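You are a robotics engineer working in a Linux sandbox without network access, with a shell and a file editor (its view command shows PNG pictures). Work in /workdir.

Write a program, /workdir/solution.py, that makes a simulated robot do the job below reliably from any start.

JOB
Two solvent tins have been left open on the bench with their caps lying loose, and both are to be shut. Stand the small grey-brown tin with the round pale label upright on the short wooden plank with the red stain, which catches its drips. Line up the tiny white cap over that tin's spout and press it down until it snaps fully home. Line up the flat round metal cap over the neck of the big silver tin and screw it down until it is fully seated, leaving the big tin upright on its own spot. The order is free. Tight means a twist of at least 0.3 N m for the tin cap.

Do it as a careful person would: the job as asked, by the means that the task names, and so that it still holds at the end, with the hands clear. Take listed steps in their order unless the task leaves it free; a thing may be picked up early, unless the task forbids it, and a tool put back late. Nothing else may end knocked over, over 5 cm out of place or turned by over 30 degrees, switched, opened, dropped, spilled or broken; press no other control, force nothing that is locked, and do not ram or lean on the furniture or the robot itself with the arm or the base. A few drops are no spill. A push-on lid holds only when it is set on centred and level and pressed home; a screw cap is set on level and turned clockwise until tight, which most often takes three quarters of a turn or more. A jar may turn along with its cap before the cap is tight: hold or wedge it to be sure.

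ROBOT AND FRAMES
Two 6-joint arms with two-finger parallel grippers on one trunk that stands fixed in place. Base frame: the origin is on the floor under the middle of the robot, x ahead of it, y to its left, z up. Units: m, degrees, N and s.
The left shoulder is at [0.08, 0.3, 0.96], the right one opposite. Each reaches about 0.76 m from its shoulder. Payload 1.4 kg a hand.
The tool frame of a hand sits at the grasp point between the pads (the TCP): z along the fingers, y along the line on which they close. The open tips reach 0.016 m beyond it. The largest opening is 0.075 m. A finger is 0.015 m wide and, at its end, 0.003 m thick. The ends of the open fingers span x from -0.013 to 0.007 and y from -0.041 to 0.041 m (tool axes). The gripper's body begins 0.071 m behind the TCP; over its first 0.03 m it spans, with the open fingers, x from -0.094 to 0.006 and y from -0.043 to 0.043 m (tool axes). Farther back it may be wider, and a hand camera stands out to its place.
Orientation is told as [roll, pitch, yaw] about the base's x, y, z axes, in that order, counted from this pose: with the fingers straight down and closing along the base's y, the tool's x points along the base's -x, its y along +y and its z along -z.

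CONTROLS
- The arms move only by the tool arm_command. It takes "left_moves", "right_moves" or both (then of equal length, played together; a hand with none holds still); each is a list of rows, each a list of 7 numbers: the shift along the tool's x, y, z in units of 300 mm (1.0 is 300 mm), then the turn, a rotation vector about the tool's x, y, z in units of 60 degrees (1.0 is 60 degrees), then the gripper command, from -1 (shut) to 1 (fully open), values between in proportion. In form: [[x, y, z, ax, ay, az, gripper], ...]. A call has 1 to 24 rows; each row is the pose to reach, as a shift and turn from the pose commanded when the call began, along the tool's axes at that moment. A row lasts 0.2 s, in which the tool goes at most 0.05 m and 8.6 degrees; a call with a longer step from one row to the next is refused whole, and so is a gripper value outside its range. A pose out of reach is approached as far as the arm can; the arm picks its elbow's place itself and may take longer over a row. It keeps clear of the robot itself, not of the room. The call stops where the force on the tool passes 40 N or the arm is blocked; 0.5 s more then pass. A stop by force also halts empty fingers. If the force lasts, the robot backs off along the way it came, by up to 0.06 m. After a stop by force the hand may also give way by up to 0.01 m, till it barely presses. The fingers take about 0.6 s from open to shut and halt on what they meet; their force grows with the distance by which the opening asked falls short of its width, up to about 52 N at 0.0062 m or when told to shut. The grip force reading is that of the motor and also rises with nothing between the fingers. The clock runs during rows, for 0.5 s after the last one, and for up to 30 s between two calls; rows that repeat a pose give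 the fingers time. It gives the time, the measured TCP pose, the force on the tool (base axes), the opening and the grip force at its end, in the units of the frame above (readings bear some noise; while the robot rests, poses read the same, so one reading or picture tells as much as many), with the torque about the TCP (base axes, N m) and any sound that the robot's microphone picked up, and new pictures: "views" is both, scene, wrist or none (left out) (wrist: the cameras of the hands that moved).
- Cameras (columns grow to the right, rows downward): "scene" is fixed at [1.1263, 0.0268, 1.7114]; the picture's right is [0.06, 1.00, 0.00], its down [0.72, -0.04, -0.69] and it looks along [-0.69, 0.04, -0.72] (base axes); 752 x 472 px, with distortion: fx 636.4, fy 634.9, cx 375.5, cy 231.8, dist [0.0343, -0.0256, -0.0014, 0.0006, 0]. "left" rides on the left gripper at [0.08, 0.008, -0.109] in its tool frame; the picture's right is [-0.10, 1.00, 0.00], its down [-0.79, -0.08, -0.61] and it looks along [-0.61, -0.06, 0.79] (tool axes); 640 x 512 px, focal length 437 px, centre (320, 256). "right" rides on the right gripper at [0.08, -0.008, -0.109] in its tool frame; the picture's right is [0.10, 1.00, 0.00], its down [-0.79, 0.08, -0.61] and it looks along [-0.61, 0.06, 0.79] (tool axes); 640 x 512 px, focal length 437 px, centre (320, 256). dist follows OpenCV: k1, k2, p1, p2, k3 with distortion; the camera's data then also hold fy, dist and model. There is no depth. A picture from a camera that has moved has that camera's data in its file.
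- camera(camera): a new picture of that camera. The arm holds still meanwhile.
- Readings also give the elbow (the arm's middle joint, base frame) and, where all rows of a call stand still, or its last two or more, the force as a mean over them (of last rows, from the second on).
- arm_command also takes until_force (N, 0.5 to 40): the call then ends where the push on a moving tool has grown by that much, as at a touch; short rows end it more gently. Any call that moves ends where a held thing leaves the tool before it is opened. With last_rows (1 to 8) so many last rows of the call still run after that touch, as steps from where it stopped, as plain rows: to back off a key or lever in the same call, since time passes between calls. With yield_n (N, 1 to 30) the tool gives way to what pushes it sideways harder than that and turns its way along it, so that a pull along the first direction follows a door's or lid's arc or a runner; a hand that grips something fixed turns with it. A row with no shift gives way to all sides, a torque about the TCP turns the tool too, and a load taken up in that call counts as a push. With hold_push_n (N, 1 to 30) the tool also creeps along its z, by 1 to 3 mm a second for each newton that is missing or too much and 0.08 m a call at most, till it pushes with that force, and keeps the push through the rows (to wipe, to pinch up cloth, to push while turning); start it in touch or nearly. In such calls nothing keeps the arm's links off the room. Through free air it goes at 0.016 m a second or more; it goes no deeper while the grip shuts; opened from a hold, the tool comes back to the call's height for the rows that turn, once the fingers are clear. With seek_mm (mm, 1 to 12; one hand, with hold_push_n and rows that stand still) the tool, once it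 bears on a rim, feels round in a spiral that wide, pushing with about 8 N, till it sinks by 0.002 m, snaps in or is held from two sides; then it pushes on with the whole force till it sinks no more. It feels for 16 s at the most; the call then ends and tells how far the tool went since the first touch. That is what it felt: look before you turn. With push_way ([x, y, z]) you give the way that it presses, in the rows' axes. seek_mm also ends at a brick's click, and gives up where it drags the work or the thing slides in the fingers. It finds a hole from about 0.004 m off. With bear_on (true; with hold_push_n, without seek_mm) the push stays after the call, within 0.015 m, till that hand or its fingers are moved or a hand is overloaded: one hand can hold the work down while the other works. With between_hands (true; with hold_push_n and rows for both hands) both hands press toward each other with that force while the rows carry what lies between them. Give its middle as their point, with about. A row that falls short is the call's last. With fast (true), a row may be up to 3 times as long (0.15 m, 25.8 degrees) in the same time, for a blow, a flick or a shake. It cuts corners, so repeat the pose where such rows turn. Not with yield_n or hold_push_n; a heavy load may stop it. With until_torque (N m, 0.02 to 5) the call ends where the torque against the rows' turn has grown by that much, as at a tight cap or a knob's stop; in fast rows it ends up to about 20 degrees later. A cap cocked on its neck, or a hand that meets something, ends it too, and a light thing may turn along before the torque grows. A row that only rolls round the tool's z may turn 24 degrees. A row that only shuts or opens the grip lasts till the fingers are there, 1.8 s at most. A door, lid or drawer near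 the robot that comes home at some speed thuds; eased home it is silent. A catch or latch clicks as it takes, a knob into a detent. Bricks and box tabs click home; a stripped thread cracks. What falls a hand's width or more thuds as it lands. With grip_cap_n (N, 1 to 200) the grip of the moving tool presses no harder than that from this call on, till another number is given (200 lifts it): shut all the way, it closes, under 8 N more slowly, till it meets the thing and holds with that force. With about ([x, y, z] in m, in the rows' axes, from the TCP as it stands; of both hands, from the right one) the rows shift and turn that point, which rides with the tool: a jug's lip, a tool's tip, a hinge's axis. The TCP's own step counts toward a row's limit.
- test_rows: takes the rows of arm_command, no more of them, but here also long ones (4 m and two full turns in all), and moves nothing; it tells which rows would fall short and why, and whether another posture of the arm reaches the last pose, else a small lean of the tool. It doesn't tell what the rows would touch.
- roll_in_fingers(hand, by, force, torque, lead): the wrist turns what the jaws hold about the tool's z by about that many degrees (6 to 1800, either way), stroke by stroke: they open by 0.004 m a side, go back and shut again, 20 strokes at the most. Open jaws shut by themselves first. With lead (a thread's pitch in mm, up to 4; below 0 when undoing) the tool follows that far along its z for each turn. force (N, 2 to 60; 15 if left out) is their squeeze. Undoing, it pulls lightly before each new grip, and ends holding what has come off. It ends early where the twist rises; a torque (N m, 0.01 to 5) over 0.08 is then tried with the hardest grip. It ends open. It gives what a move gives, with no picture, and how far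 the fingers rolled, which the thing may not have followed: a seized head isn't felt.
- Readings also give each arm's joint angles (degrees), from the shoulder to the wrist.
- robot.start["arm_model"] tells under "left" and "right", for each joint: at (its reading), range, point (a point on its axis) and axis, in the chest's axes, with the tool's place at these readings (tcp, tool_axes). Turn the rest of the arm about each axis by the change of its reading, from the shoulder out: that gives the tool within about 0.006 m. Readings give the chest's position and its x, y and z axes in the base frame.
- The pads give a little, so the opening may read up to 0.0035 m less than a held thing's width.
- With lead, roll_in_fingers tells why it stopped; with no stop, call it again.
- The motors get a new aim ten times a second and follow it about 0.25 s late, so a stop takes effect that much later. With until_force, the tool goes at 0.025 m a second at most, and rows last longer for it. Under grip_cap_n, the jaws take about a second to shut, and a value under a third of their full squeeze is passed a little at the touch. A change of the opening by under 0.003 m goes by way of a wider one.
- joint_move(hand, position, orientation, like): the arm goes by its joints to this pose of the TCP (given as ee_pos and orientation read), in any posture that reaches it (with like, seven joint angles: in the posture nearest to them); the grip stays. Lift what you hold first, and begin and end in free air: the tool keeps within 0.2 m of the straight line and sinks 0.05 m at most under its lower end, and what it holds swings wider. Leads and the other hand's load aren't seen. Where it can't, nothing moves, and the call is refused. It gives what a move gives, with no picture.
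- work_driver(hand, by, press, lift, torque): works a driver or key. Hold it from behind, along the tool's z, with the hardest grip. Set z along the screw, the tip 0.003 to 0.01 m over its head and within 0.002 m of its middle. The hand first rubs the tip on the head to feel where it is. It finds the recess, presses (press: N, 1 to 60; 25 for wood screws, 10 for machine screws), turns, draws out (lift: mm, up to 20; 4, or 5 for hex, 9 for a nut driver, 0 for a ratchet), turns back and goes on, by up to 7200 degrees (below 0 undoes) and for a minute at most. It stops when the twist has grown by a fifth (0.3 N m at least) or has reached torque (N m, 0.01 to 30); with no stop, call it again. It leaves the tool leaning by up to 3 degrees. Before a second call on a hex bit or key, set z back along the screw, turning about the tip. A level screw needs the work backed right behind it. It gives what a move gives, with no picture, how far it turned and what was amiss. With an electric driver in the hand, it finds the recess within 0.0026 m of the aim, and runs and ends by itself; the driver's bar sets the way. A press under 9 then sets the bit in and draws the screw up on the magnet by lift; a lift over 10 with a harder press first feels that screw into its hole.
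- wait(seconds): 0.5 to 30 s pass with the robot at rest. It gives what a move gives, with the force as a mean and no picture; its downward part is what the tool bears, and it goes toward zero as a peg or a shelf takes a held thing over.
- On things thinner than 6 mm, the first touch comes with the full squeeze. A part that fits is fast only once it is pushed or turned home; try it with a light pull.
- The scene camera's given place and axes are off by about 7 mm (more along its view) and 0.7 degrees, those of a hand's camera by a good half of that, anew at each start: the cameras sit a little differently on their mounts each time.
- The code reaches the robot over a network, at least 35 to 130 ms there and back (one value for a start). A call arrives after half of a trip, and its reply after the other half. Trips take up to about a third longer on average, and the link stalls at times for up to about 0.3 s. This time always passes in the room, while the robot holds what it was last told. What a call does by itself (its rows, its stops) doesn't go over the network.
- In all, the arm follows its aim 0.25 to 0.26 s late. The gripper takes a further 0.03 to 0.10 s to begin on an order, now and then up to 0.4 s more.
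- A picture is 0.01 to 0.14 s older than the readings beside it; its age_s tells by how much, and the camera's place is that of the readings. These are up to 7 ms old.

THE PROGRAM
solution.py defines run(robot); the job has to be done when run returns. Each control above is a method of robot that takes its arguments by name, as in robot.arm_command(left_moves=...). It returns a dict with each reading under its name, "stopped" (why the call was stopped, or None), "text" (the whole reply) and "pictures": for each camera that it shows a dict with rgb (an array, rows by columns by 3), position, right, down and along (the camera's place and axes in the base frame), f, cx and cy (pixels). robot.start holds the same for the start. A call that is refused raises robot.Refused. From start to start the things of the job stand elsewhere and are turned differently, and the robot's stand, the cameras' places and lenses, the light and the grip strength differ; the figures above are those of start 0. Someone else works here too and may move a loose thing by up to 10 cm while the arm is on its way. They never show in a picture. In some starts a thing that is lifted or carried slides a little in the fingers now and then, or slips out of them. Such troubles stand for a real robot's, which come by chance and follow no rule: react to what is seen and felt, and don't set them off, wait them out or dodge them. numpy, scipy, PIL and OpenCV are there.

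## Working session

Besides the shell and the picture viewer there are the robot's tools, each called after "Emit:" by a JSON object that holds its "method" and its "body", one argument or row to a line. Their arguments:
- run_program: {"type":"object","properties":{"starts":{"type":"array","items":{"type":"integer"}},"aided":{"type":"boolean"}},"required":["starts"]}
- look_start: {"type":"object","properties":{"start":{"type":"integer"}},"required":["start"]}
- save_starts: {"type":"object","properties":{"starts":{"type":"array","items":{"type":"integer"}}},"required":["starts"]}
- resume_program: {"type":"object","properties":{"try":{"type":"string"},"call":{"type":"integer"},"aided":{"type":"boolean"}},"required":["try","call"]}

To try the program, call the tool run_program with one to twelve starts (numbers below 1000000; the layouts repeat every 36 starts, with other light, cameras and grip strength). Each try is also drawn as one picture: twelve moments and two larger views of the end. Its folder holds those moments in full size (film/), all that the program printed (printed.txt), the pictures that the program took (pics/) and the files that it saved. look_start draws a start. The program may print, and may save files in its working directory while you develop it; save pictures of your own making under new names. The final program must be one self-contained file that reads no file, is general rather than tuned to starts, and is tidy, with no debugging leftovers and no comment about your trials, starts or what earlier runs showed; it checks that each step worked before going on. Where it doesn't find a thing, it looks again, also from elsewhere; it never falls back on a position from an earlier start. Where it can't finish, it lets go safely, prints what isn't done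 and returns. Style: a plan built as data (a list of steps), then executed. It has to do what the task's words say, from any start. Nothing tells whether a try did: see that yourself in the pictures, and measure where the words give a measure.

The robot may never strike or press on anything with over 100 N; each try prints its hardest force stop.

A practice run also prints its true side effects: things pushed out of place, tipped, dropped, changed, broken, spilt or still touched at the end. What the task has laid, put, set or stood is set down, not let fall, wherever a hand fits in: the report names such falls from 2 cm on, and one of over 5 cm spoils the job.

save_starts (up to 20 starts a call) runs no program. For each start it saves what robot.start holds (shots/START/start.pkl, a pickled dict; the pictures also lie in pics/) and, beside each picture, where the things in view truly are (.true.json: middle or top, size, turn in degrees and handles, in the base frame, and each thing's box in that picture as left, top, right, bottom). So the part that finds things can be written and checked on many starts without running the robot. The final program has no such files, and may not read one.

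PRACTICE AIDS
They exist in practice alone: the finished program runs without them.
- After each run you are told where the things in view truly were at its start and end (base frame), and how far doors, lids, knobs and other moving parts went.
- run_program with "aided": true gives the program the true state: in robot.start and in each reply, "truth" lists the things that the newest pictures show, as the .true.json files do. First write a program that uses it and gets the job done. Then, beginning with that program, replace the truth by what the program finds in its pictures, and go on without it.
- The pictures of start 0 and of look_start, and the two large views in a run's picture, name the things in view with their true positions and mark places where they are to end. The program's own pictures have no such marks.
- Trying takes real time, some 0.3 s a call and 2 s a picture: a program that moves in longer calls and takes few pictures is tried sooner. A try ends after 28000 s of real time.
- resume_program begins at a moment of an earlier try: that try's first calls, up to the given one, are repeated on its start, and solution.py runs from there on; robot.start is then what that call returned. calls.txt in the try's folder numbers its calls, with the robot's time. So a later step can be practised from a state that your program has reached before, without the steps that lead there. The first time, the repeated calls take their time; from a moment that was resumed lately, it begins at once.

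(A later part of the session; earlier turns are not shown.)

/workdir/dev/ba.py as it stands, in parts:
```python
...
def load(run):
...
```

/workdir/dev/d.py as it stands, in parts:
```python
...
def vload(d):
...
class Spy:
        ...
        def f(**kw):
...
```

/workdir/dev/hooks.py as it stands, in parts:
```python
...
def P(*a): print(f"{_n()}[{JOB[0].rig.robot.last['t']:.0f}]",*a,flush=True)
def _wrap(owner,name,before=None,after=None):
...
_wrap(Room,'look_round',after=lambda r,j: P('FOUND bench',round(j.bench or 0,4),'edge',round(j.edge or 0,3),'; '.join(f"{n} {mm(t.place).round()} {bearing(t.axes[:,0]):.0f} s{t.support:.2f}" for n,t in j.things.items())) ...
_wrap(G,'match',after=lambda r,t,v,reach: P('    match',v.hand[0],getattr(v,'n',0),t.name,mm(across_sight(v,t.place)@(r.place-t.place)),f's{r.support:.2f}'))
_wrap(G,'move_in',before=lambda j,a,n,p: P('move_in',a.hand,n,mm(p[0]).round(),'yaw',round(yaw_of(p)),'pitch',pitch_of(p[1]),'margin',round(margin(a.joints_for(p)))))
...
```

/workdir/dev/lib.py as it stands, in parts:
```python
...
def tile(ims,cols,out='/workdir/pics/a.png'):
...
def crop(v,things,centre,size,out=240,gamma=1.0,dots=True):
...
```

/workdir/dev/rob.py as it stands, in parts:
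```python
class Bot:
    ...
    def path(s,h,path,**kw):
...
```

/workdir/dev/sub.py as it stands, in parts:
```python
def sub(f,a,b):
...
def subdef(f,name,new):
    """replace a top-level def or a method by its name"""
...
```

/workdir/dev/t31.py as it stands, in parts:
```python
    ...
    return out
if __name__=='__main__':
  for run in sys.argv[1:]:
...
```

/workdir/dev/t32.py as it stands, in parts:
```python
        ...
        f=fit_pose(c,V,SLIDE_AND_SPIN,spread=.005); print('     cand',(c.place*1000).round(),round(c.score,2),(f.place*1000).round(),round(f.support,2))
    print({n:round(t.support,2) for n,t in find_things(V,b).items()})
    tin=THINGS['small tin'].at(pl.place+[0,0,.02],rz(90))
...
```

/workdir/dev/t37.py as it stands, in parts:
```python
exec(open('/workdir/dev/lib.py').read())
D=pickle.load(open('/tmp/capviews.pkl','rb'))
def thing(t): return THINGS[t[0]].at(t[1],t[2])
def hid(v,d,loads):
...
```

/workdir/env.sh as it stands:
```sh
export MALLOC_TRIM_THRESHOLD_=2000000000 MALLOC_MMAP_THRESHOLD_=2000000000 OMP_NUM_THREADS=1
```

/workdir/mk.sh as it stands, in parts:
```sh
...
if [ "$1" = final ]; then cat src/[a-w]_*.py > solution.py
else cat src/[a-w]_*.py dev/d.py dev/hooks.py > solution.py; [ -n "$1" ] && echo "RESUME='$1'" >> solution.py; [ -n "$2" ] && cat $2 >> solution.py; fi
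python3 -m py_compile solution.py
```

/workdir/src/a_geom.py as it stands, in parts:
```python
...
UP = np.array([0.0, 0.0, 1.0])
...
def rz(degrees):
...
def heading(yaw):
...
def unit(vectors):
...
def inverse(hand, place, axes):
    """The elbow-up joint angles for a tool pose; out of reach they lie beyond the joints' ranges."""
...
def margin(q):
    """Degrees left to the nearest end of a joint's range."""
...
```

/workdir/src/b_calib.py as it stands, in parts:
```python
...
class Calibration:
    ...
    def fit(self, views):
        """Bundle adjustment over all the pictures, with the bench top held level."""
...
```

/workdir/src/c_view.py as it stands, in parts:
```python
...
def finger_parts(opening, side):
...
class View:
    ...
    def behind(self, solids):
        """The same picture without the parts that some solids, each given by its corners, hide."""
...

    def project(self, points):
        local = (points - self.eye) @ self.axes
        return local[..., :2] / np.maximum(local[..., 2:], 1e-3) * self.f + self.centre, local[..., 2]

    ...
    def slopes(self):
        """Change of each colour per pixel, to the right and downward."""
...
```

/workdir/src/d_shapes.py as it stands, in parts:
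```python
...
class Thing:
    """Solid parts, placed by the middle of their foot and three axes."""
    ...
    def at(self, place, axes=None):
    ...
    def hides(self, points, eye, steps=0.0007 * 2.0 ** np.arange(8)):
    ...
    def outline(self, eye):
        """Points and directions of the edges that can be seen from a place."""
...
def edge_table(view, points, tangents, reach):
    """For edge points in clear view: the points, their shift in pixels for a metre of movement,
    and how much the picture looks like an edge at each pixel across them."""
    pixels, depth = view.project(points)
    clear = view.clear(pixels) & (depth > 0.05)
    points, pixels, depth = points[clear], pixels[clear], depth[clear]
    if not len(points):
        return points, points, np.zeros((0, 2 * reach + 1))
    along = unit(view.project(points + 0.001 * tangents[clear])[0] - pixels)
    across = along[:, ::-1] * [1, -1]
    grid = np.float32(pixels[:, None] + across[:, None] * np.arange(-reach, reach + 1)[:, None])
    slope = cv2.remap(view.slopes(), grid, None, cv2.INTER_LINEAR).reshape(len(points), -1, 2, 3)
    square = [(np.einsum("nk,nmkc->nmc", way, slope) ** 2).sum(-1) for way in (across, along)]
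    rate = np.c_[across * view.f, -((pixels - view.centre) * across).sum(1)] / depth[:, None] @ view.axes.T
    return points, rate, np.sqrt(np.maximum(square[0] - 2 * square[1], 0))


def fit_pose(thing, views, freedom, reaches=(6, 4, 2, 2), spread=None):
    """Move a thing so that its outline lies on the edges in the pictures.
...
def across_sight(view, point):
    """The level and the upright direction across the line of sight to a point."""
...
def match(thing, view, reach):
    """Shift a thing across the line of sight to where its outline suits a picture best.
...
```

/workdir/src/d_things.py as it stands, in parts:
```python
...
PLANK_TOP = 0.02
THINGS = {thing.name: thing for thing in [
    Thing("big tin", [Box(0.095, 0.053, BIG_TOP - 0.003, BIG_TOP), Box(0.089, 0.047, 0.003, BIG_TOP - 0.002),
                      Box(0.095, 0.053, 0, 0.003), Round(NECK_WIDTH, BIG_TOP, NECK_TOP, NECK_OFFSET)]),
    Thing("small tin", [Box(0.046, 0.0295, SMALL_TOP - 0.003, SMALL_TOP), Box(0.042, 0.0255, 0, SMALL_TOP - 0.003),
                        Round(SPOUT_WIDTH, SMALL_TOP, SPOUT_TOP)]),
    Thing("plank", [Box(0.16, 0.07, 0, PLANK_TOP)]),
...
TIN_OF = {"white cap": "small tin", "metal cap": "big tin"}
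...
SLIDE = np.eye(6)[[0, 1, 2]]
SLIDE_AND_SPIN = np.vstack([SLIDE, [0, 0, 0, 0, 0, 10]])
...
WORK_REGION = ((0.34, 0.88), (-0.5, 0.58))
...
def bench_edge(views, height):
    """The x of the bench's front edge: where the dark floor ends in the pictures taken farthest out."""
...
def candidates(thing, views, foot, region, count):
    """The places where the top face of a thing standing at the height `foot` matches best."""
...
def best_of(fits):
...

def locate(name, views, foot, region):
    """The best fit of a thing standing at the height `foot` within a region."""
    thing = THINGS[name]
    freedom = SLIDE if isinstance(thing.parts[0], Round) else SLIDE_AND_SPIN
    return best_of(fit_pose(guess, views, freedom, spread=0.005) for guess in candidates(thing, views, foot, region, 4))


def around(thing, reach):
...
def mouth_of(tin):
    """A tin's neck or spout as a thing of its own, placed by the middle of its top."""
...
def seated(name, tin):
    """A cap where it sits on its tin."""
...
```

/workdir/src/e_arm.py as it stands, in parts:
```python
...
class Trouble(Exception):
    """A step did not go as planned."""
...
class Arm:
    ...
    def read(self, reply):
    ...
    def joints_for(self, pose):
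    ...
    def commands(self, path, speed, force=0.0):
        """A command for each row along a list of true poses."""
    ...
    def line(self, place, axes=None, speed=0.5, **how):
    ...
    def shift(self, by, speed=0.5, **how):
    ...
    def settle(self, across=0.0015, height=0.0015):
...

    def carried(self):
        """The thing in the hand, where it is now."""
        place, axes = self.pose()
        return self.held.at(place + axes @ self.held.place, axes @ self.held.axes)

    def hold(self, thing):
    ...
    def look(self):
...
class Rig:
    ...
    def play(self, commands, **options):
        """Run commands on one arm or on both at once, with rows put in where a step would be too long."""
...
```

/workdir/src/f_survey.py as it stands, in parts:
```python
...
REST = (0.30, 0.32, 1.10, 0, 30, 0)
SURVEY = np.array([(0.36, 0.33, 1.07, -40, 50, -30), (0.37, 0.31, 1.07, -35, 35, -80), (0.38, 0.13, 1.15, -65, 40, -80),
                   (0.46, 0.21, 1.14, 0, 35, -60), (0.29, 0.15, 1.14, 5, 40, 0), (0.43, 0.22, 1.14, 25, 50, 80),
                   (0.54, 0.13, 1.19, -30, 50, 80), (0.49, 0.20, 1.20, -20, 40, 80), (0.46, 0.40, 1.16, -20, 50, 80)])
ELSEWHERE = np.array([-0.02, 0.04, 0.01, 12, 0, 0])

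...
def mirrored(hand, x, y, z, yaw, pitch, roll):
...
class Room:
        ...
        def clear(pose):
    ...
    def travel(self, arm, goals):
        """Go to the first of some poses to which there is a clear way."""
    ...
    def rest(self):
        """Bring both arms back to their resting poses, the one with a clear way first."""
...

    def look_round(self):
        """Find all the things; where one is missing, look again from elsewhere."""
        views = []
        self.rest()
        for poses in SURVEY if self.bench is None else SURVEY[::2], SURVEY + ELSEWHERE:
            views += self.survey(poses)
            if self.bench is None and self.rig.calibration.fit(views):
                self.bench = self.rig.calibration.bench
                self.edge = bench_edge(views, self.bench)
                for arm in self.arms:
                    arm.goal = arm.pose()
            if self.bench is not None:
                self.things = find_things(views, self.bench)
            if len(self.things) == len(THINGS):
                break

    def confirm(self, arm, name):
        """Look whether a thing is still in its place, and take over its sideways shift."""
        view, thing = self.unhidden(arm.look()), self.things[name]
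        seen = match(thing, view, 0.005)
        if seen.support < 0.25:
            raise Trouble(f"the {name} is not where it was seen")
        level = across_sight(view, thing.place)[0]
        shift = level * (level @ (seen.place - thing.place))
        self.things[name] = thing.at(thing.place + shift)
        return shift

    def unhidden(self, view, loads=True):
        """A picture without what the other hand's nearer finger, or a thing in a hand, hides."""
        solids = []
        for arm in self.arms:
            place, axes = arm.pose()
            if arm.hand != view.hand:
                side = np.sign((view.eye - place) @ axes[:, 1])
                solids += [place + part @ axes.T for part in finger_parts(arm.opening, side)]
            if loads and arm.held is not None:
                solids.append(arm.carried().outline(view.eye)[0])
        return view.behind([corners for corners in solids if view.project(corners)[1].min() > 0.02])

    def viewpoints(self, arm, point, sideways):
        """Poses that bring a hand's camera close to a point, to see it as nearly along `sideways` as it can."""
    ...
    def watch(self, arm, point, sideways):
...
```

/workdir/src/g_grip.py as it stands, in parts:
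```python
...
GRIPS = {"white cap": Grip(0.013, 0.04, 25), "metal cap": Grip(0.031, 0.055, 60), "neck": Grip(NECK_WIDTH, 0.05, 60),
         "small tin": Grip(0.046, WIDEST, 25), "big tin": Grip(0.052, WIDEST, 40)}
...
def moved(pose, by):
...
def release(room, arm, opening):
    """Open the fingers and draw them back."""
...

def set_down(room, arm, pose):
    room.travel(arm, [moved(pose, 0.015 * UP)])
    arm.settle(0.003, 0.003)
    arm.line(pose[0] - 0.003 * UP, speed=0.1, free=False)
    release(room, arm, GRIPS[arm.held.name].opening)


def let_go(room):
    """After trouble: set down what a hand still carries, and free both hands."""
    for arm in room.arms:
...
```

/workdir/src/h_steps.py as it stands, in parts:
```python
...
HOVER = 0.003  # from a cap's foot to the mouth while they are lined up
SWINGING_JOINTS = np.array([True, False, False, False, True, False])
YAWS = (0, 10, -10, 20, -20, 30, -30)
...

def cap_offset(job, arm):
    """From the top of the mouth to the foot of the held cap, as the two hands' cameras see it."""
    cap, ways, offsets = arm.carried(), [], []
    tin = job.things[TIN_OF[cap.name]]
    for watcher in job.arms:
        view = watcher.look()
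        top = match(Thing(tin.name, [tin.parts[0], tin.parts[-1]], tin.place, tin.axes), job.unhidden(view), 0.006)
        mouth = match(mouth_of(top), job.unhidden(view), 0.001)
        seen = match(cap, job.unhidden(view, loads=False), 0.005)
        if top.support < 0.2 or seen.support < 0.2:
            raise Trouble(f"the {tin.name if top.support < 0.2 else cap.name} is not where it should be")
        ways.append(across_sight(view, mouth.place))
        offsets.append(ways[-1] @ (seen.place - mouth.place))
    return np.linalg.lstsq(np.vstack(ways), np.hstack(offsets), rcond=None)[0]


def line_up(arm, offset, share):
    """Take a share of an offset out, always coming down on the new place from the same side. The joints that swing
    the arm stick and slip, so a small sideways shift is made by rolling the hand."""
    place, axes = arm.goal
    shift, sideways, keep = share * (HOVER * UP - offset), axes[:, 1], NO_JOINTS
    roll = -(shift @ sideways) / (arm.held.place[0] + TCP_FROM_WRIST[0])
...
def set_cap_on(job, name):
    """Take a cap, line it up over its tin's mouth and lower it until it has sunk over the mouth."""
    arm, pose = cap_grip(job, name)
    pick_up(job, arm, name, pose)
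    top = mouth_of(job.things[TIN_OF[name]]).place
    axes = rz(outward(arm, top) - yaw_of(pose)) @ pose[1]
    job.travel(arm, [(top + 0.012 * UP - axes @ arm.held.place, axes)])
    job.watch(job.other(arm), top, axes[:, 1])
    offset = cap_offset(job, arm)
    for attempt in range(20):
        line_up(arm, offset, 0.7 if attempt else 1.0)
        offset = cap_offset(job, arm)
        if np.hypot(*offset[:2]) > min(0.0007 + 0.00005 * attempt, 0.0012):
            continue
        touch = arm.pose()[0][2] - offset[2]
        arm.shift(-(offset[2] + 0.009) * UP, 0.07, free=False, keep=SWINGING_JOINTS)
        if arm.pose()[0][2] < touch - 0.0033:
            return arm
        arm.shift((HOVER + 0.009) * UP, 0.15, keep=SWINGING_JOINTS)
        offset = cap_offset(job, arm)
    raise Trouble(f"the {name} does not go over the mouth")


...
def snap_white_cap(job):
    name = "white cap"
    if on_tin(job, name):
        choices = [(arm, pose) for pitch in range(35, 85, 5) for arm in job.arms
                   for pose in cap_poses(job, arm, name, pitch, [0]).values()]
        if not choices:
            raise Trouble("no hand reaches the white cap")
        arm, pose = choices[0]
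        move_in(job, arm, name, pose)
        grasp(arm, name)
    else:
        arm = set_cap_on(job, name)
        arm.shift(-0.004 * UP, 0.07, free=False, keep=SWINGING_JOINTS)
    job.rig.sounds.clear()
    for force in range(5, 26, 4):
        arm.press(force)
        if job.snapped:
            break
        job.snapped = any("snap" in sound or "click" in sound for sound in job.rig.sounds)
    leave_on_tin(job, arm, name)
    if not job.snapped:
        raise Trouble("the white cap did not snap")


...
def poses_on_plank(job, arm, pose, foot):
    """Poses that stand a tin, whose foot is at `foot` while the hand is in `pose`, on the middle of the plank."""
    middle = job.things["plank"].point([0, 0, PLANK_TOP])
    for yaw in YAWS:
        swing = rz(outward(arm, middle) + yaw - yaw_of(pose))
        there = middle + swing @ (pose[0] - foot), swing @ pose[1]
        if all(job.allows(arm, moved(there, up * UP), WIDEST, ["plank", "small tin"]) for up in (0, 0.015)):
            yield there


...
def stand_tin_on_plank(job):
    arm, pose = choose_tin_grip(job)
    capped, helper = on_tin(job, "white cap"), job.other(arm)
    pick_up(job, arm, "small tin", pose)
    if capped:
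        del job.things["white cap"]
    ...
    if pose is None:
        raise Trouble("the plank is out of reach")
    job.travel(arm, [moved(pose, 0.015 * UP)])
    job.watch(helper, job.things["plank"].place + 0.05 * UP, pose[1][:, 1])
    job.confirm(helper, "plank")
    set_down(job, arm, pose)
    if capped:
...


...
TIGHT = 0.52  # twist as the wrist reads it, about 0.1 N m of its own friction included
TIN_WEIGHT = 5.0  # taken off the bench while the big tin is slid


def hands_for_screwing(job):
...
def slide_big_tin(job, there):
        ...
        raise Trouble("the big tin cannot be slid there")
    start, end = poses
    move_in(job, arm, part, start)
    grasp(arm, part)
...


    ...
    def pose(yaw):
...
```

View /workdir/pics/a.png

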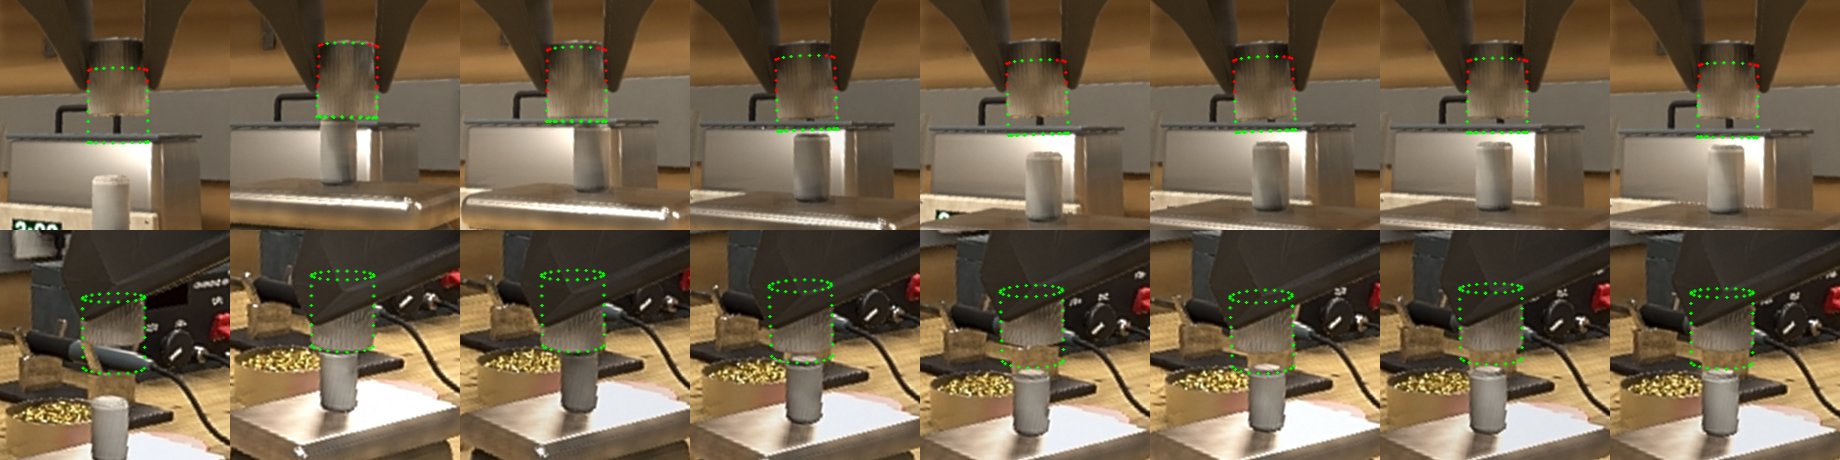

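```bash
cd /workdir && . env.sh && cat > dev/t38.py <<'EOF'
exec(open('/workdir/dev/t37.py').read().split('ims=[]')[0])
ims=[]
for (run,name,h),L in sorted(D.items(),key=lambda x:x[0][1]):
    R=[]
    for d,e in zip([d for d in L if d['hand']==h],[d for d in L if d['hand']!=h]):
        v,o=vload(d),vload(e); pose,op,held=d['arms'][h]; t=THINGS[name].at(pose[0]+pose[1]@held[1],pose[1]@held[2])
        u=copy.copy(v); u.free=v.free*0+1; V=[u,hid(o,e,0)]
        drops=np.arange(-.002,.0075,.001)
        F=[[match(t.at(t.place-dr*UP),vv,np.array([.003,.0008])) for vv in V] for dr in drops]
        S=[sum(f.support for f in p)*(1-12*abs(dr)) for p,dr in zip(F,drops)]; k=np.argmax(S)
        R.append(f"{(F[k][0].place-t.place)[2]*1000:.1f}/{(F[k][1].place-t.place)[2]*1000:.1f}")
        tin=thing(d['things'][TIN_OF[name]])
        if name=='white cap' and run[9:] in('31','319'):
            top=match(Thing(tin.name,[tin.parts[0],tin.parts[-1]],tin.place,tin.axes),hid(v,d,1),.006); mo=match(mouth_of(top),hid(v,d,1),.001)
            ims.append(crop(v,[top,mo],mouth_of(tin).place,.07,230))
    print(run[9:],name[0],h[0],' '.join(R))
tile(ims[:8]+ims[9:],8)
EOF
python3 dev/t38.py
```

```text
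0 m r 0.4/0.2 0.3/-1.0 0.5/-0.7
12 m r 0.3/-0.2 0.2/-0.1 0.2/0.0
3 m r 2.5/1.6 2.3/2.1 2.3/1.4 2.3/3.7
31 m r 0.4/-0.2 -0.6/-1.1 -0.6/-1.0
301 m r 1.1/0.5 0.5/-0.3 0.7/-0.5 0.7/-0.4 0.4/-0.1 0.9/-0.1 0.5/-0.2 0.7/-0.3 0.9/-0.3 0.8/-0.2 0.8/-0.4 0.7/-0.7
303 m r 0.0/0.8 -0.3/-0.4 -0.6/-0.7 -0.7/-0.6 -0.8/-0.5 -0.6/0.4 -1.0/-0.7 -1.7/-0.3 -0.9/-0.2 -0.7/0.1 -0.5/-0.3 0.0/0.8 -0.6/-0.7 -0.2/0.8 -1.2/-0.3
304 m r -0.1/-0.8 -0.8/-1.7 -0.5/-1.5 -0.7/-1.6 -0.8/-1.6
307 m r 0.8/1.6 0.8/0.3 0.6/0.0 0.4/-0.2
308 m r -0.2/0.3 -0.1/0.6
309 m r 1.1/1.4 0.2/0.6 0.7/0.5 -0.7/0.2 0.5/0.3 0.7/0.1 0.9/0.6 0.7/0.4 0.6/0.4 0.8/0.8 0.8/0.5 0.7/-0.1
319 m r 0.5/0.7 0.1/0.2 -0.0/0.1 -0.0/-0.2 0.0/0.1 -0.1/0.2
0 w l -0.5/-1.0 -0.9/-1.3 -1.0/-1.4 -0.9/-1.4
12 w r 0.2/-0.6 -0.0/-0.3 0.1/-0.2
3 w r 1.4/1.8 1.0/1.4
31 w r 0.0/0.8 -0.0/-0.2 -0.2/-0.9 0.2/-0.4 -0.1/0.1 -0.5/-0.3 0.3/1.4 0.0/-0.0 0.0/0.7
301 w l -0.4/-0.3 -0.6/-0.9 -0.7/-0.8 -0.8/-1.0 -0.5/-0.8
302 w l -3.2/-2.8 -3.8/-3.8 -4.1/-4.1 -4.9/-5.2 -4.8/-5.3
303 w l -1.3/-1.6 -1.8/-2.4 -1.8/-2.0
304 w l -0.7/-0.8 -1.3/-2.8 -1.0/-1.4 -1.2/-1.4 -1.0/-1.3
305 w l 0.1/0.3 -0.5/-1.0 -1.5/-1.4
307 w r 1.2/1.3 0.9/0.4
308 w l 0.5/0.2 0.4/-0.2 0.0/-0.4 -0.1/-0.7 0.0/-0.3 -0.1/-0.7 -0.2/-1.2 -0.2/-1.0
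309 w r 0.8/0.3 0.3/-0.3
310 w r 0.0/0.5 -0.8/-0.7 -0.7/-0.7 -0.6/-0.5
319 w r -0.3/0.0 -0.8/-0.3 -0.9/-0.2 -3.5/-3.2 -4.4/-3.6 -3.7/-4.7 -4.0/-3.2 -3.9/-3.5
333 w l -0.5/0.0 -0.9/-0.7 -0.9/-2.1 -0.8/0.7 -0.8/-0.9 -0.7/-1.9 -0.8/-2.2 -0.9/-0.9 -0.3/0.3 -0.5/-0.8
```

View /workdir/pics/a.png

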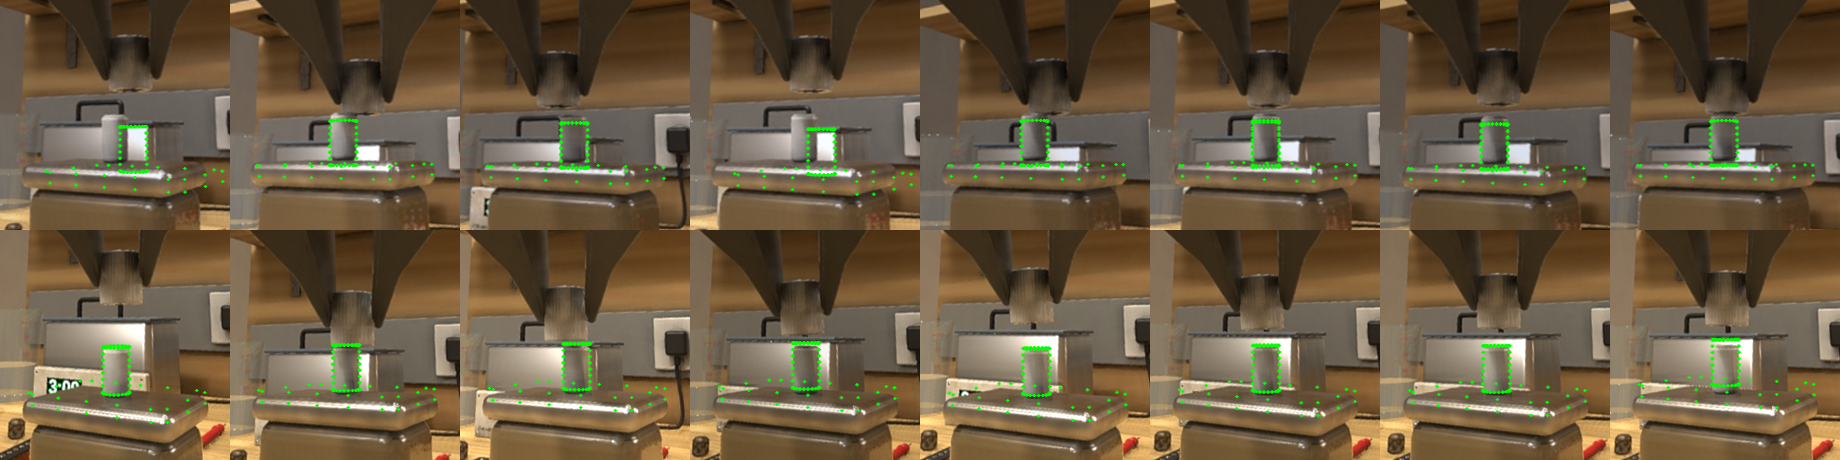

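```bash
cd /workdir && . env.sh && cat > /tmp/t.py <<'EOF'
exec(open('/workdir/dev/lib.py').read())
for E in ([0]*6,ELSEWHERE,[0.02,0.04,0.01,12,0,0],[0.0,0.05,0.0,10,0,0],[0.0,0.05,0.02,-10,0,0],[0.01,0.06,0.01,0,-5,0]):
    print(E,[round(margin(inverse('left',*mirrored('left',*(p+E))))) for p in SURVEY])
print([inverse('left',*mirrored('left',*p)).round() for p in SURVEY][4])
EOF
python3 /tmp/t.py
```

```text
[0, 0, 0, 0, 0, 0] [24, 19, 5, 13, 4, 21, 19, 3, 5]
[-0.02  0.04  0.01 12.    0.    0.  ] [24, 18, 7, 10, -6, 11, 24, 1, 12]
[0.02, 0.04, 0.01, 12, 0, 0] [29, 20, 6, 8, 0, 13, 4, -13, 14]
[0.0, 0.05, 0.0, 10, 0, 0] [26, 20, 7, 13, 2, 19, 25, 4, 10]
[0.0, 0.05, 0.02, -10, 0, 0] [-2, 1, -22, 6, 7, 29, 9, -13, -17]
[0.01, 0.06, 0.01, 0, -5, 0] [9, 6, -14, -1, 2, 19, -13, -14, -5]
[-45.  -9.  79.  82.  29. -42.]
```

```bash
cd /workdir && . env.sh && cat > /tmp/ed.py <<'EOF'
exec(open('/workdir/dev/sub.py').read())
sub('src/f_survey.py','ELSEWHERE = np.array([-0.02, 0.04, 0.01, 12, 0, 0])','ELSEWHERE = np.array([0, 0.05, 0, 10, 0, 0])')
subdef('src/f_survey.py','survey','''
    def survey(self, tour):
        """Pictures from both hands along a tour of poses above the bench."""
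        views = []
        for stop in list(tour) + [REST]:
            poses = {arm: mirrored(arm.hand, *stop) for arm in self.arms}
            if all(margin(arm.joints_for(pose)) > -2 for arm, pose in poses.items()):
                self.rig.play({arm: arm.commands([pose] * 2, 1.0) for arm, pose in poses.items()})
                views += [arm.look() for arm in self.arms if stop is not REST]
        return views
''')
subdef('src/f_survey.py','look_round','''
    def look_round(self):
        """Find all the things; where one is missing, look again from elsewhere."""
        views, expected = [], self.things
        tours = [SURVEY] if self.bench is None else [SURVEY[::2], SURVEY[1::2]]
        self.rest()
        for tour in tours + [SURVEY + ELSEWHERE]:
            views += self.survey(tour)
            if self.bench is None and self.rig.calibration.fit(views):
                self.bench = self.rig.calibration.bench
                self.edge = bench_edge(views, self.bench)
                for arm in self.arms:
                    arm.goal = arm.pose()
            if self.bench is not None:
                self.things = find_things(views, self.bench, expected)
            if len(self.things) == len(THINGS):
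                break
''')
subdef('src/f_survey.py','unhidden','''
    def unhidden(self, view, loads=True):
        """A picture without what the other hand's nearer finger, or a thing in a hand, hides."""
        solids = []
        for arm in self.arms:
            place, axes = arm.pose()
            if arm.hand != view.hand:
                side = np.sign((view.eye - place) @ axes[:, 1])
                solids += [place + part @ axes.T for part in finger_parts(arm.opening, side)]
            if loads and arm.held is not None:
                solids.append(arm.carried().outline(view.eye)[0])
        return view.behind([corners for corners in solids if view.project(corners)[1].min() > 0.02])
''')
sub('src/c_view.py','''    def project(self, points):''','''    def whole(self):
        """The same picture with the own fingers left in."""
        view = self.behind([])
        view.free[:] = 1
        return view

    def project(self, points):''')
subdef('src/d_things.py','locate','''
def locate(name, views, foot, region):
    """The best fit of a thing standing at the height `foot` within a region."""
    return best_of(refit(guess, views) for guess in candidates(THINGS[name], views, foot, region, 4))
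''')
sub('src/d_things.py','''def locate(name''','''def refit(thing, views):
    return fit_pose(thing, views, SLIDE if isinstance(thing.parts[0], Round) else SLIDE_AND_SPIN, spread=0.005)


def locate(name''')
subdef('src/d_things.py','find_things','''
def find_things(views, bench, expected):
    """Each thing that the pictures show, by its name. It is looked for everywhere, and closely where it is expected."""
    found = {name: locate(name, views, bench, WORK_REGION) for name in THINGS}
    for name, thing in expected.items():
        found[name] = best_of([found[name], refit(thing, views)])
    plank, tin = found["plank"], found["big tin"]

    def neck_support(tin):
        return max(fit_pose(part, views, SLIDE, (4, 2), 0.002).support for part in (mouth_of(tin), seated("metal cap", tin)))

    found["big tin"] = fit_pose(max(tin, tin.at(tin.place, rz(180) @ tin.axes), key=neck_support), views, SLIDE_AND_SPIN, (3, 2))
    found["small tin"] = best_of([found["small tin"], locate("small tin", views, bench + PLANK_TOP, around(plank, 0.09))])
    for name, tin_name in TIN_OF.items():
        found[name] = best_of([found[name], locate(name, views, bench + PLANK_TOP, around(plank, 0.09)),
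                               fit_pose(seated(name, found[tin_name]), views, SLIDE, (4, 2, 2), 0.003)])
    return {name: thing for name, thing in found.items() if thing.support > (0.42 if name in TIN_OF else 0.3)}
''')
sub('src/e_arm.py','''    def carried(self):
        """The thing in the hand, where it is now."""
        place, axes = self.pose()''','''    def carried(self, pose=None):
        """The thing in the hand, where it is now or with the hand in some other pose."""
        place, axes = pose or self.pose()''')
subdef('src/g_grip.py','set_down','''
def set_down(room, arm, pose):
    """Lower a thing until it stands. If it has slid down in the fingers, the arm gives way by that much."""
    room.travel(arm, [moved(pose, 0.02 * UP)])
    arm.settle(0.003, 0.003)
    arm.line(pose[0] - 0.003 * UP, speed=0.1, free=False)
    arm.hold(arm.carried(pose))
    release(room, arm, GRIPS[arm.held.name].opening)
''')
subdef('src/h_steps.py','cap_offset','''
def cap_offset(job, arm):
    """From the top of the mouth to the foot of the held cap, as the two hands' cameras see it."""
    own, other = arm.look(), job.other(arm).look()
    cap = arm.carried()
    tin = job.things[TIN_OF[cap.name]]
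    caps = [match(cap.at(cap.place - 0.002 * UP), own.whole(), (0.002, 0.005))]
    caps.append(match(caps[0], job.unhidden(other, loads=False), (0.003, 0.0015)))
    views = [job.unhidden(view) for view in (own, other)]
    tops = [match(Thing(tin.name, [tin.parts[0], tin.parts[-1]], tin.place, tin.axes), view, (0.003, 0.002)) for view in views]
    for name, fits in (cap.name, caps), (tin.name, tops):
        if np.mean([fit.support for fit in fits]) < 0.25:
            raise Trouble(f"the {name} is not where it should be")
    ways = np.array([across_sight(view, cap.place) for view in views])

    def combined(shifts):
        return np.linalg.lstsq(np.vstack(ways), np.einsum("vij,vj->vi", ways, shifts).ravel(), rcond=None)[0]

    job.things[tin.name] = tin.at(tin.place + 0.5 * combined([top.place - tin.place for top in tops]) * [1, 1, 0])
    return combined([seen.place - match(mouth_of(top), view, 0.001).place for seen, top, view in zip(caps, tops, views)])
''')
sub('src/h_steps.py','''SWINGING_JOINTS =''','''TRAVEL = {"white cap": 0.0115, "metal cap": 0.006}  # how far a cap slips freely over its mouth
SWINGING_JOINTS =''')
sub('src/h_steps.py','''    job.watch(job.other(arm), top, axes[:, 1])
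''','''    job.watch(job.other(arm), top, axes[:, 1])
    job.confirm(job.other(arm), TIN_OF[name])
''')
sub('src/h_steps.py','''        arm.shift(-(offset[2] + 0.009) * UP, 0.07, free=False, keep=SWINGING_JOINTS)
        if arm.pose()[0][2] < touch - 0.0033:
            return arm
        arm.shift((HOVER + 0.009) * UP, 0.15, keep=SWINGING_JOINTS)
''','''        arm.shift(-(offset[2] + TRAVEL[name] + 0.003) * UP, 0.07, free=False, keep=SWINGING_JOINTS)
        if arm.pose()[0][2] < touch - 0.57 * TRAVEL[name]:
            return arm
        arm.shift((HOVER + TRAVEL[name] + 0.003) * UP, 0.15, keep=SWINGING_JOINTS)
''')
sub('src/h_steps.py','''        arm.shift(-0.004 * UP, 0.07, free=False, keep=SWINGING_JOINTS)
''','')
sub('src/h_steps.py','job.travel(arm, [(top + 0.012 * UP','job.travel(arm, [(top + 0.015 * UP')
sub('src/h_steps.py','''    job.travel(arm, [moved(pose, 0.015 * UP)])
    job.watch(helper''','''    job.travel(arm, [moved(pose, 0.02 * UP)])
    job.watch(helper''')
sub('src/h_steps.py','for up in (0, 0.015)):','for up in (0, 0.02)):')
sub('src/h_steps.py','''    start, end = poses
    move_in''','''    start, end = poses[0], moved(poses[1], FOOT_LAG * unit((there.place - job.things["big tin"].place) * [1, 1, 0]))
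    move_in''')
sub('src/h_steps.py','''TIN_WEIGHT = 5.0  # taken off the bench while the big tin is slid
''','''TIN_WEIGHT = 5.0  # taken off the bench while the big tin is slid
FOOT_LAG = 0.004  # by which its foot then trails the hand
''')
sub('dev/hooks.py',"_wrap(G,'match',after=lambda r,t,v,reach: P(","_wrap(G,'match',after=lambda r,t,v,reach: P(")
EOF
python3 /tmp/ed.py; sed -i 's/find_things(V,b)/find_things(V,b,{})/' dev/t31.py dev/t32.py; cat > dev/t39.py <<'EOF'
# supports of confirm() for true and for displaced things
exec(open('/workdir/dev/t37.py').read().split('ims=[]')[0].replace("D=pickle.load(open('/tmp/capviews.pkl','rb'))",""))
import re
from collections import defaultdict
R=defaultdict(lambda:([],[]))
rng=np.random.default_rng(0)
for log in sorted(glob.glob('/workdir/runs/028_*/log.txt')):
    seen=set()
    for m in re.finditer(r'match (.) (\d+) (\w+ \w+|plank) \[',open(log).read()):
        f=glob.glob(os.path.dirname(log)+f'/v{int(m[2]):03d}_*')[0]; d=pickle.load(open(f,'rb')); name=m[3]
        if d['caller']=='cap_offset':
            hh=[h for h,a in d['arms'].items() if a[2] is not None][0]
            if 'tin' not in name or d['hand']==hh or name in seen: continue
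            seen.add(name); key=name+' helper'
        elif d['caller']=='confirm': key=name+(' on tin' if 'cap' in name and d['things'][name][1][2]>.95 else '')
        else: continue
        v=hid(vload(d),d,1); t=thing(d['things'][name]); R[key][0].append(match(t,v,.005).support)
        for k in range(3):
            s=across_sight(v,t.place)[0]*rng.choice([-1,1])*rng.uniform(.025,.07)
            R[key][1].append(match(t.at(t.place+s),v,.005).support)
for k,(a,b) in R.items(): print(k,len(a),'true',np.percentile(a,[0,10,50]),'moved',np.percentile(b,[50,75,90,97,100]))
EOF
python3 dev/t39.py
```

```text
white cap 22 true [0.61 0.72 0.78] moved [0.21 0.26 0.36 0.49 0.57]
small tin helper 11 true [0.44 0.44 0.47] moved [0.23 0.28 0.33 0.36 0.36]
small tin 22 true [0.34 0.38 0.41] moved [0.22 0.28 0.34 0.37 0.4 ]
plank 11 true [0.6  0.61 0.68] moved [0.24 0.43 0.49 0.58 0.6 ]
metal cap 16 true [0.66 0.67 0.77] moved [0.2  0.28 0.31 0.36 0.43]
big tin helper 7 true [0.51 0.53 0.55] moved [0.24 0.3  0.37 0.57 0.64]
big tin 28 true [0.44 0.48 0.61] moved [0.29 0.36 0.44 0.53 0.59]
metal cap on tin 44 true [0.3  0.39 0.52] moved [0.39 0.49 0.54 0.6  0.67]
```

```bash
cd /workdir && . env.sh && cat > dev/moves.py <<'EOF'
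import pickle,glob,sys,os,numpy as np
for run in sys.argv[1:]:
    last={}; out=[]
    for f in sorted(glob.glob(f'{run}/v*.pkl')):
        d=pickle.load(open(f,'rb')); T=d['truth'] or []; T=T['things'] if isinstance(T,dict) else T
        for t in T:
            if t['name'] not in('finish test plank','thinner tin','naphtha tin','tin cap','spout cap'): continue
            c=np.array(t.get('centre',t.get('middle')))
            if t['name'] in last and np.linalg.norm(c-last[t['name']][0])>.015 and d['caller'] in('survey','<listcomp>') and int(os.path.basename(f)[1:4])<34 or t['name'] in last and 'plank' in t['name'] and np.linalg.norm(c-last[t['name']][0])>.005: out.append(f"{t['name']} {last[t['name']][1]}->{os.path.basename(f)} {last[t['name']][0]}->{c} tcp {[np.round(a[0][0],2).tolist() for a in d['arms'].values()]}")
            last[t['name']]=c,os.path.basename(f)
    if out: print(run,*out,sep='\n  ')
EOF
python3 dev/moves.py runs/02[4-8]_*; grep FOUND runs/027_start0/log.txt | head -2 | cut -c1-250; du -sh runs; df -h /workdir | tail -1
```

```text
runs/027_start0
  finish test plank v037_left.pkl->v045_left.pkl [0.666 0.246 0.91 ]->[0.687 0.302 0.91 ] tcp [[0.62, 0.08, 1.05], [0.55, 0.0, 1.01]]
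32[37] FOUND bench 0.8976 edge 0.493 big tin [ 643. -126.  897.] -91 s0.46; small tin [625.  74. 898.] 87 s0.47; plank [673. 239. 897.] 77 s0.46; metal cap [584. -26. 897.] 0 s0.67; white cap [575. 144. 898.] 0 s0.59
90[162] FOUND bench 0.8976 edge 0.493 big tin [ 643. -126.  897.] -91 s0.47; small tin [627.  75. 898.] 86 s0.40; plank [694. 295. 897.] 76 s0.46; metal cap [584. -26. 897.] 0 s0.66; white cap [ 628.   74. 1010.] 0 s0.56
2.9G	runs
/dev/vda        252G  4.6G   77G   6% /
```

```bash
cd /workdir && . env.sh && cat >> src/d_shapes.py <<'EOF'


def surface(thing, eye):
    """Points spread over what can be seen of a thing from a place, and over the ground next to its foot."""
    rim = thing.outline(eye)[0]
    middle, radius = (rim.min(0) + rim.max(0)) / 2, np.linalg.norm(np.ptp(rim, axis=0)) / 2 + 0.005
    across = np.linalg.svd((middle - eye)[None])[2][1:]
    aims = middle + np.mgrid[-1:1:60j, -1:1:60j].reshape(2, -1).T @ across * radius
    points = aims[:, None] + unit(aims - eye)[:, None] * np.linspace(-1.5, 1.5, 200)[:, None] * radius
    depth = thing.depth(points)
    hit = (depth > 0) | (points[..., 2] < thing.place[2])
    first = np.arange(len(points)), hit.argmax(1)
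    return points[first][hit.any(1) & (depth[first] > -0.012)]


def colours(view, points):
    """The colour of each point in a picture, blurred to a few millimetres, and whether it is in clear view."""
    pixels, depths = view.project(points)
    smooth = cv2.GaussianBlur(np.float32(view.rgb), (0, 0), 0.0015 * view.f / max(np.median(depths), 0.1))
    return np.log(cv2.remap(smooth, np.float32(pixels[None]), None, cv2.INTER_LINEAR)[0] + 10), view.clear(pixels) & (depths > 0.05)


def likeness(thing, view, earlier, shift=0):
    """How well a thing's place looks in a picture as it did in the best of some earlier ones: up to 1."""
    points = surface(thing, view.eye)
    now, shown = colours(view, points + shift)
    best = 0.0
    for before in earlier:
        then, both = colours(before, points)
        both &= shown & ~thing.hides(points + 0.003 * unit(before.eye - points), before.eye)
        if both.sum() > max(0.4 * shown.sum(), 60):
            a, b = (colour[both] - colour[both].mean(0) for colour in (now, then))
            best = max(best, (a * b).sum() / np.sqrt((a * a).sum() * (b * b).sum()))
    return best
EOF
cat > dev/t40.py <<'EOF'
exec(open('/workdir/dev/t37.py').read().split('ims=[]')[0].replace("D=pickle.load(open('/tmp/capviews.pkl','rb'))",""))
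import re
from collections import defaultdict
R=defaultdict(lambda:([],[]))
rng=np.random.default_rng(0)
def tours(run):
    out=[];last=-9
    for f in sorted(glob.glob(f'{run}/v*.pkl')):
        d=pickle.load(open(f,'rb')); n=int(os.path.basename(f)[1:4])
        if d['caller']!='survey': continue
        if n-last>3: out.append([])
        out[-1].append(d|{'n':n}); last=n
    return out
t0=time.time()
for log in sorted(glob.glob('/workdir/runs/028_*/log.txt')):
    seen=set(); T=tours(os.path.dirname(log)); cache={}
    for m in re.finditer(r'match (.) (\d+) (\w+ \w+|plank) \[',open(log).read()):
        n=int(m[2]); f=glob.glob(os.path.dirname(log)+f'/v{n:03d}_*')[0]; d=pickle.load(open(f,'rb')); name=m[3]
        if d['caller']=='cap_offset':
            hh=[h for h,a in d['arms'].items() if a[2] is not None][0]
            if 'tin' not in name or d['hand']==hh or name in seen: continue
            seen.add(name); key=name+' helper'
        elif d['caller']=='confirm': key=name+(' on tin' if 'cap' in name and d['things'][name][1][2]>.95 else '')
        else: continue
        if 'on tin' in key: continue
        k=max(i for i,t in enumerate(T) if t[0]['n']<n)
        if k not in cache: cache[k]=[vload(x) for x in T[k]]
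        v=hid(vload(d),d,1); t=thing(d['things'][name]); R[key][0].append(likeness(t,v,cache[k]))
        for j in range(2):
            s=heading(rng.uniform(0,360))*rng.uniform(.025,.09)
            R[key][1].append(likeness(t,v,cache[k],s))
for k,(a,b) in R.items(): print(k,len(a),'true',np.percentile(a,[0,10,50]),'moved',np.percentile(b,[50,75,90,97,100]))
print(time.time()-t0)
EOF
python3 dev/t40.py
```

```text
white cap 22 true [0.09 0.22 0.57] moved [0.51 0.63 0.75 0.8  0.86]
small tin helper 11 true [0.27 0.43 0.56] moved [0.31 0.38 0.46 0.54 0.64]
small tin 22 true [0.77 0.8  0.84] moved [0.31 0.48 0.62 0.66 0.68]
plank 11 true [0.69 0.71 0.77] moved [0.26 0.5  0.61 0.69 0.8 ]
metal cap 16 true [0.52 0.63 0.87] moved [0.2  0.32 0.48 0.55 0.63]
big tin helper 7 true [0.78 0.83 0.87] moved [0.27 0.39 0.48 0.5  0.5 ]
big tin 28 true [0.04 0.16 0.51] moved [0.34 0.43 0.55 0.59 0.61]
97.95923852920532
```

```bash
cd /workdir && . env.sh && python3 - <<'EOF'
s=open('/workdir/src/d_shapes.py').read(); i=s.index('\n\ndef surface('); open('/workdir/dev/likeness.py','w').write(s[i:]); open('/workdir/src/d_shapes.py','w').write(s[:i])
EOF
cat > dev/t41.py <<'EOF'
exec(open('/workdir/dev/t37.py').read().split('ims=[]')[0].replace("D=pickle.load(open('/tmp/capviews.pkl','rb'))",""))
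import re
from collections import defaultdict
def cases():
  for log in sorted(glob.glob('/workdir/runs/02[78]_*/log.txt')):
    seen=set()
    for m in re.finditer(r'match (.) (\d+) (\w+ \w+|plank) \[',open(log).read()):
        n=int(m[2]); f=glob.glob(os.path.dirname(log)+f'/v{n:03d}_*')[0]; d=pickle.load(open(f,'rb')); name=m[3]
        if d['caller']=='cap_offset':
            hh=[h for h,a in d['arms'].items() if a[2] is not None][0]
            if 'tin' not in name or (name,d['hand']) in seen: continue
            seen.add((name,d['hand'])); key=name+(' under own' if d['hand']==hh else ' helper')
        elif d['caller']=='confirm': key=name+(' on tin' if 'cap' in name and d['things'][name][1][2]>.95 else '')
        else: continue
        if 'on tin' in key: name=TIN_OF[name]
        yield key,f,d,name
def table(thing,view,reach):
    points,tangents=thing.outline(view.eye); pixels,depths=view.project(points); shown=view.clear(pixels)&(depths>.05)
    if shown.sum()<10: return None
    points,pixels,tangents=points[shown],pixels[shown],tangents[shown]
    along=unit(view.project(points+.001*tangents)[0]-pixels); centre,ways=points.mean(0),across_sight(view,points.mean(0)); middle,depth=view.project(centre)
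    steps=[np.linspace(-far,far,2*int(far*view.f/depth+1)+1) for far in reach]
    shifts=np.stack(np.meshgrid(*steps),-1).reshape(-1,2)@ways
    grid=np.float32(pixels[:,None]+view.project(centre+shifts)[0]-middle)
    slope=cv2.remap(view.slopes(),grid,None,cv2.INTER_LINEAR).reshape(len(points),-1,2,3)
    sq=[(np.einsum("nk,nmkc->nmc",w,slope)**2).sum(-1) for w in (along[:,::-1]*[1,-1],along)]
    st=np.maximum(sq[0]-2*sq[1],0); return st/(st+sq[1]+64),np.abs(tangents@thing.axes).argmax(1)
def scores(t,v):
    r=table(t,v,(.003,.002))
    if r is None: return [0,0,0]
    S,g=r; G=[S[g==k].mean(0) for k in range(3) if (g==k).sum()>=8] or [S.mean(0)]
    f=fit_pose(t,[v],SLIDE_AND_SPIN,(5,3,2),.002)
    return [S.mean(0).max(),np.min(G,0).max(),f.support]
if __name__=='__main__':
  R=defaultdict(lambda:([],[])); rng=np.random.default_rng(0)
  for key,f,d,name in cases():
    v=hid(vload(d),d,1); t=thing(d['things'][name]); R[key][0].append(scores(t,v))
    for j in range(4): R[key][1].append(scores(t.at(t.place+heading(rng.uniform(0,360))*rng.uniform(.025,.09)),v))
  for k,(a,b) in R.items(): print(f'{k:22s}',len(a),*[f"| {np.percentile(np.array(a)[:,i],[0,10,50])} {np.percentile(np.array(b)[:,i],[75,90,97])}" for i in range(3)])
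EOF
python3 dev/t41.py
```

```text
white cap              30 | [0.63 0.71 0.77] [0.23 0.33 0.49] | [0.42 0.57 0.7 ] [0.11 0.23 0.39] | [0.54 0.58 0.67] [0.19 0.24 0.36]
small tin under own    15 | [0.38 0.4  0.49] [0.28 0.34 0.4 ] | [0.27 0.29 0.36] [0.19 0.23 0.29] | [0.28 0.3  0.4 ] [0.21 0.25 0.3 ]
small tin helper       15 | [0.42 0.43 0.46] [0.28 0.34 0.38] | [0.29 0.32 0.38] [0.23 0.27 0.3 ] | [0.32 0.35 0.4 ] [0.22 0.27 0.32]
small tin              32 | [0.34 0.36 0.4 ] [0.26 0.31 0.34] | [0.23 0.25 0.3 ] [0.16 0.22 0.31] | [0.26 0.3  0.35] [0.19 0.24 0.3 ]
plank                  15 | [0.6  0.6  0.65] [0.24 0.34 0.47] | [0.55 0.59 0.62] [0.15 0.23 0.37] | [0.52 0.53 0.57] [0.2  0.27 0.34]
big tin                52 | [0.45 0.48 0.58] [0.33 0.43 0.54] | [0.31 0.37 0.45] [0.2  0.25 0.31] | [0.34 0.38 0.45] [0.25 0.29 0.35]
metal cap              28 | [0.56 0.65 0.75] [0.23 0.27 0.37] | [0.41 0.48 0.66] [0.13 0.17 0.25] | [0.38 0.53 0.61] [0.17 0.21 0.26]
big tin helper         11 | [0.45 0.51 0.57] [0.23 0.28 0.32] | [0.32 0.33 0.49] [0.16 0.19 0.23] | [0.37 0.43 0.48] [0.19 0.21 0.25]
big tin under own      11 | [0.38 0.4  0.46] [0.3  0.34 0.38] | [0.28 0.29 0.38] [0.22 0.28 0.29] | [0.32 0.34 0.42] [0.22 0.26 0.28]
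metal cap on tin       71 | [0.32 0.38 0.44] [0.39 0.45 0.53] | [0.25 0.28 0.35] [0.28 0.36 0.44] | [0.21 0.26 0.31] [0.28 0.33 0.38]
```

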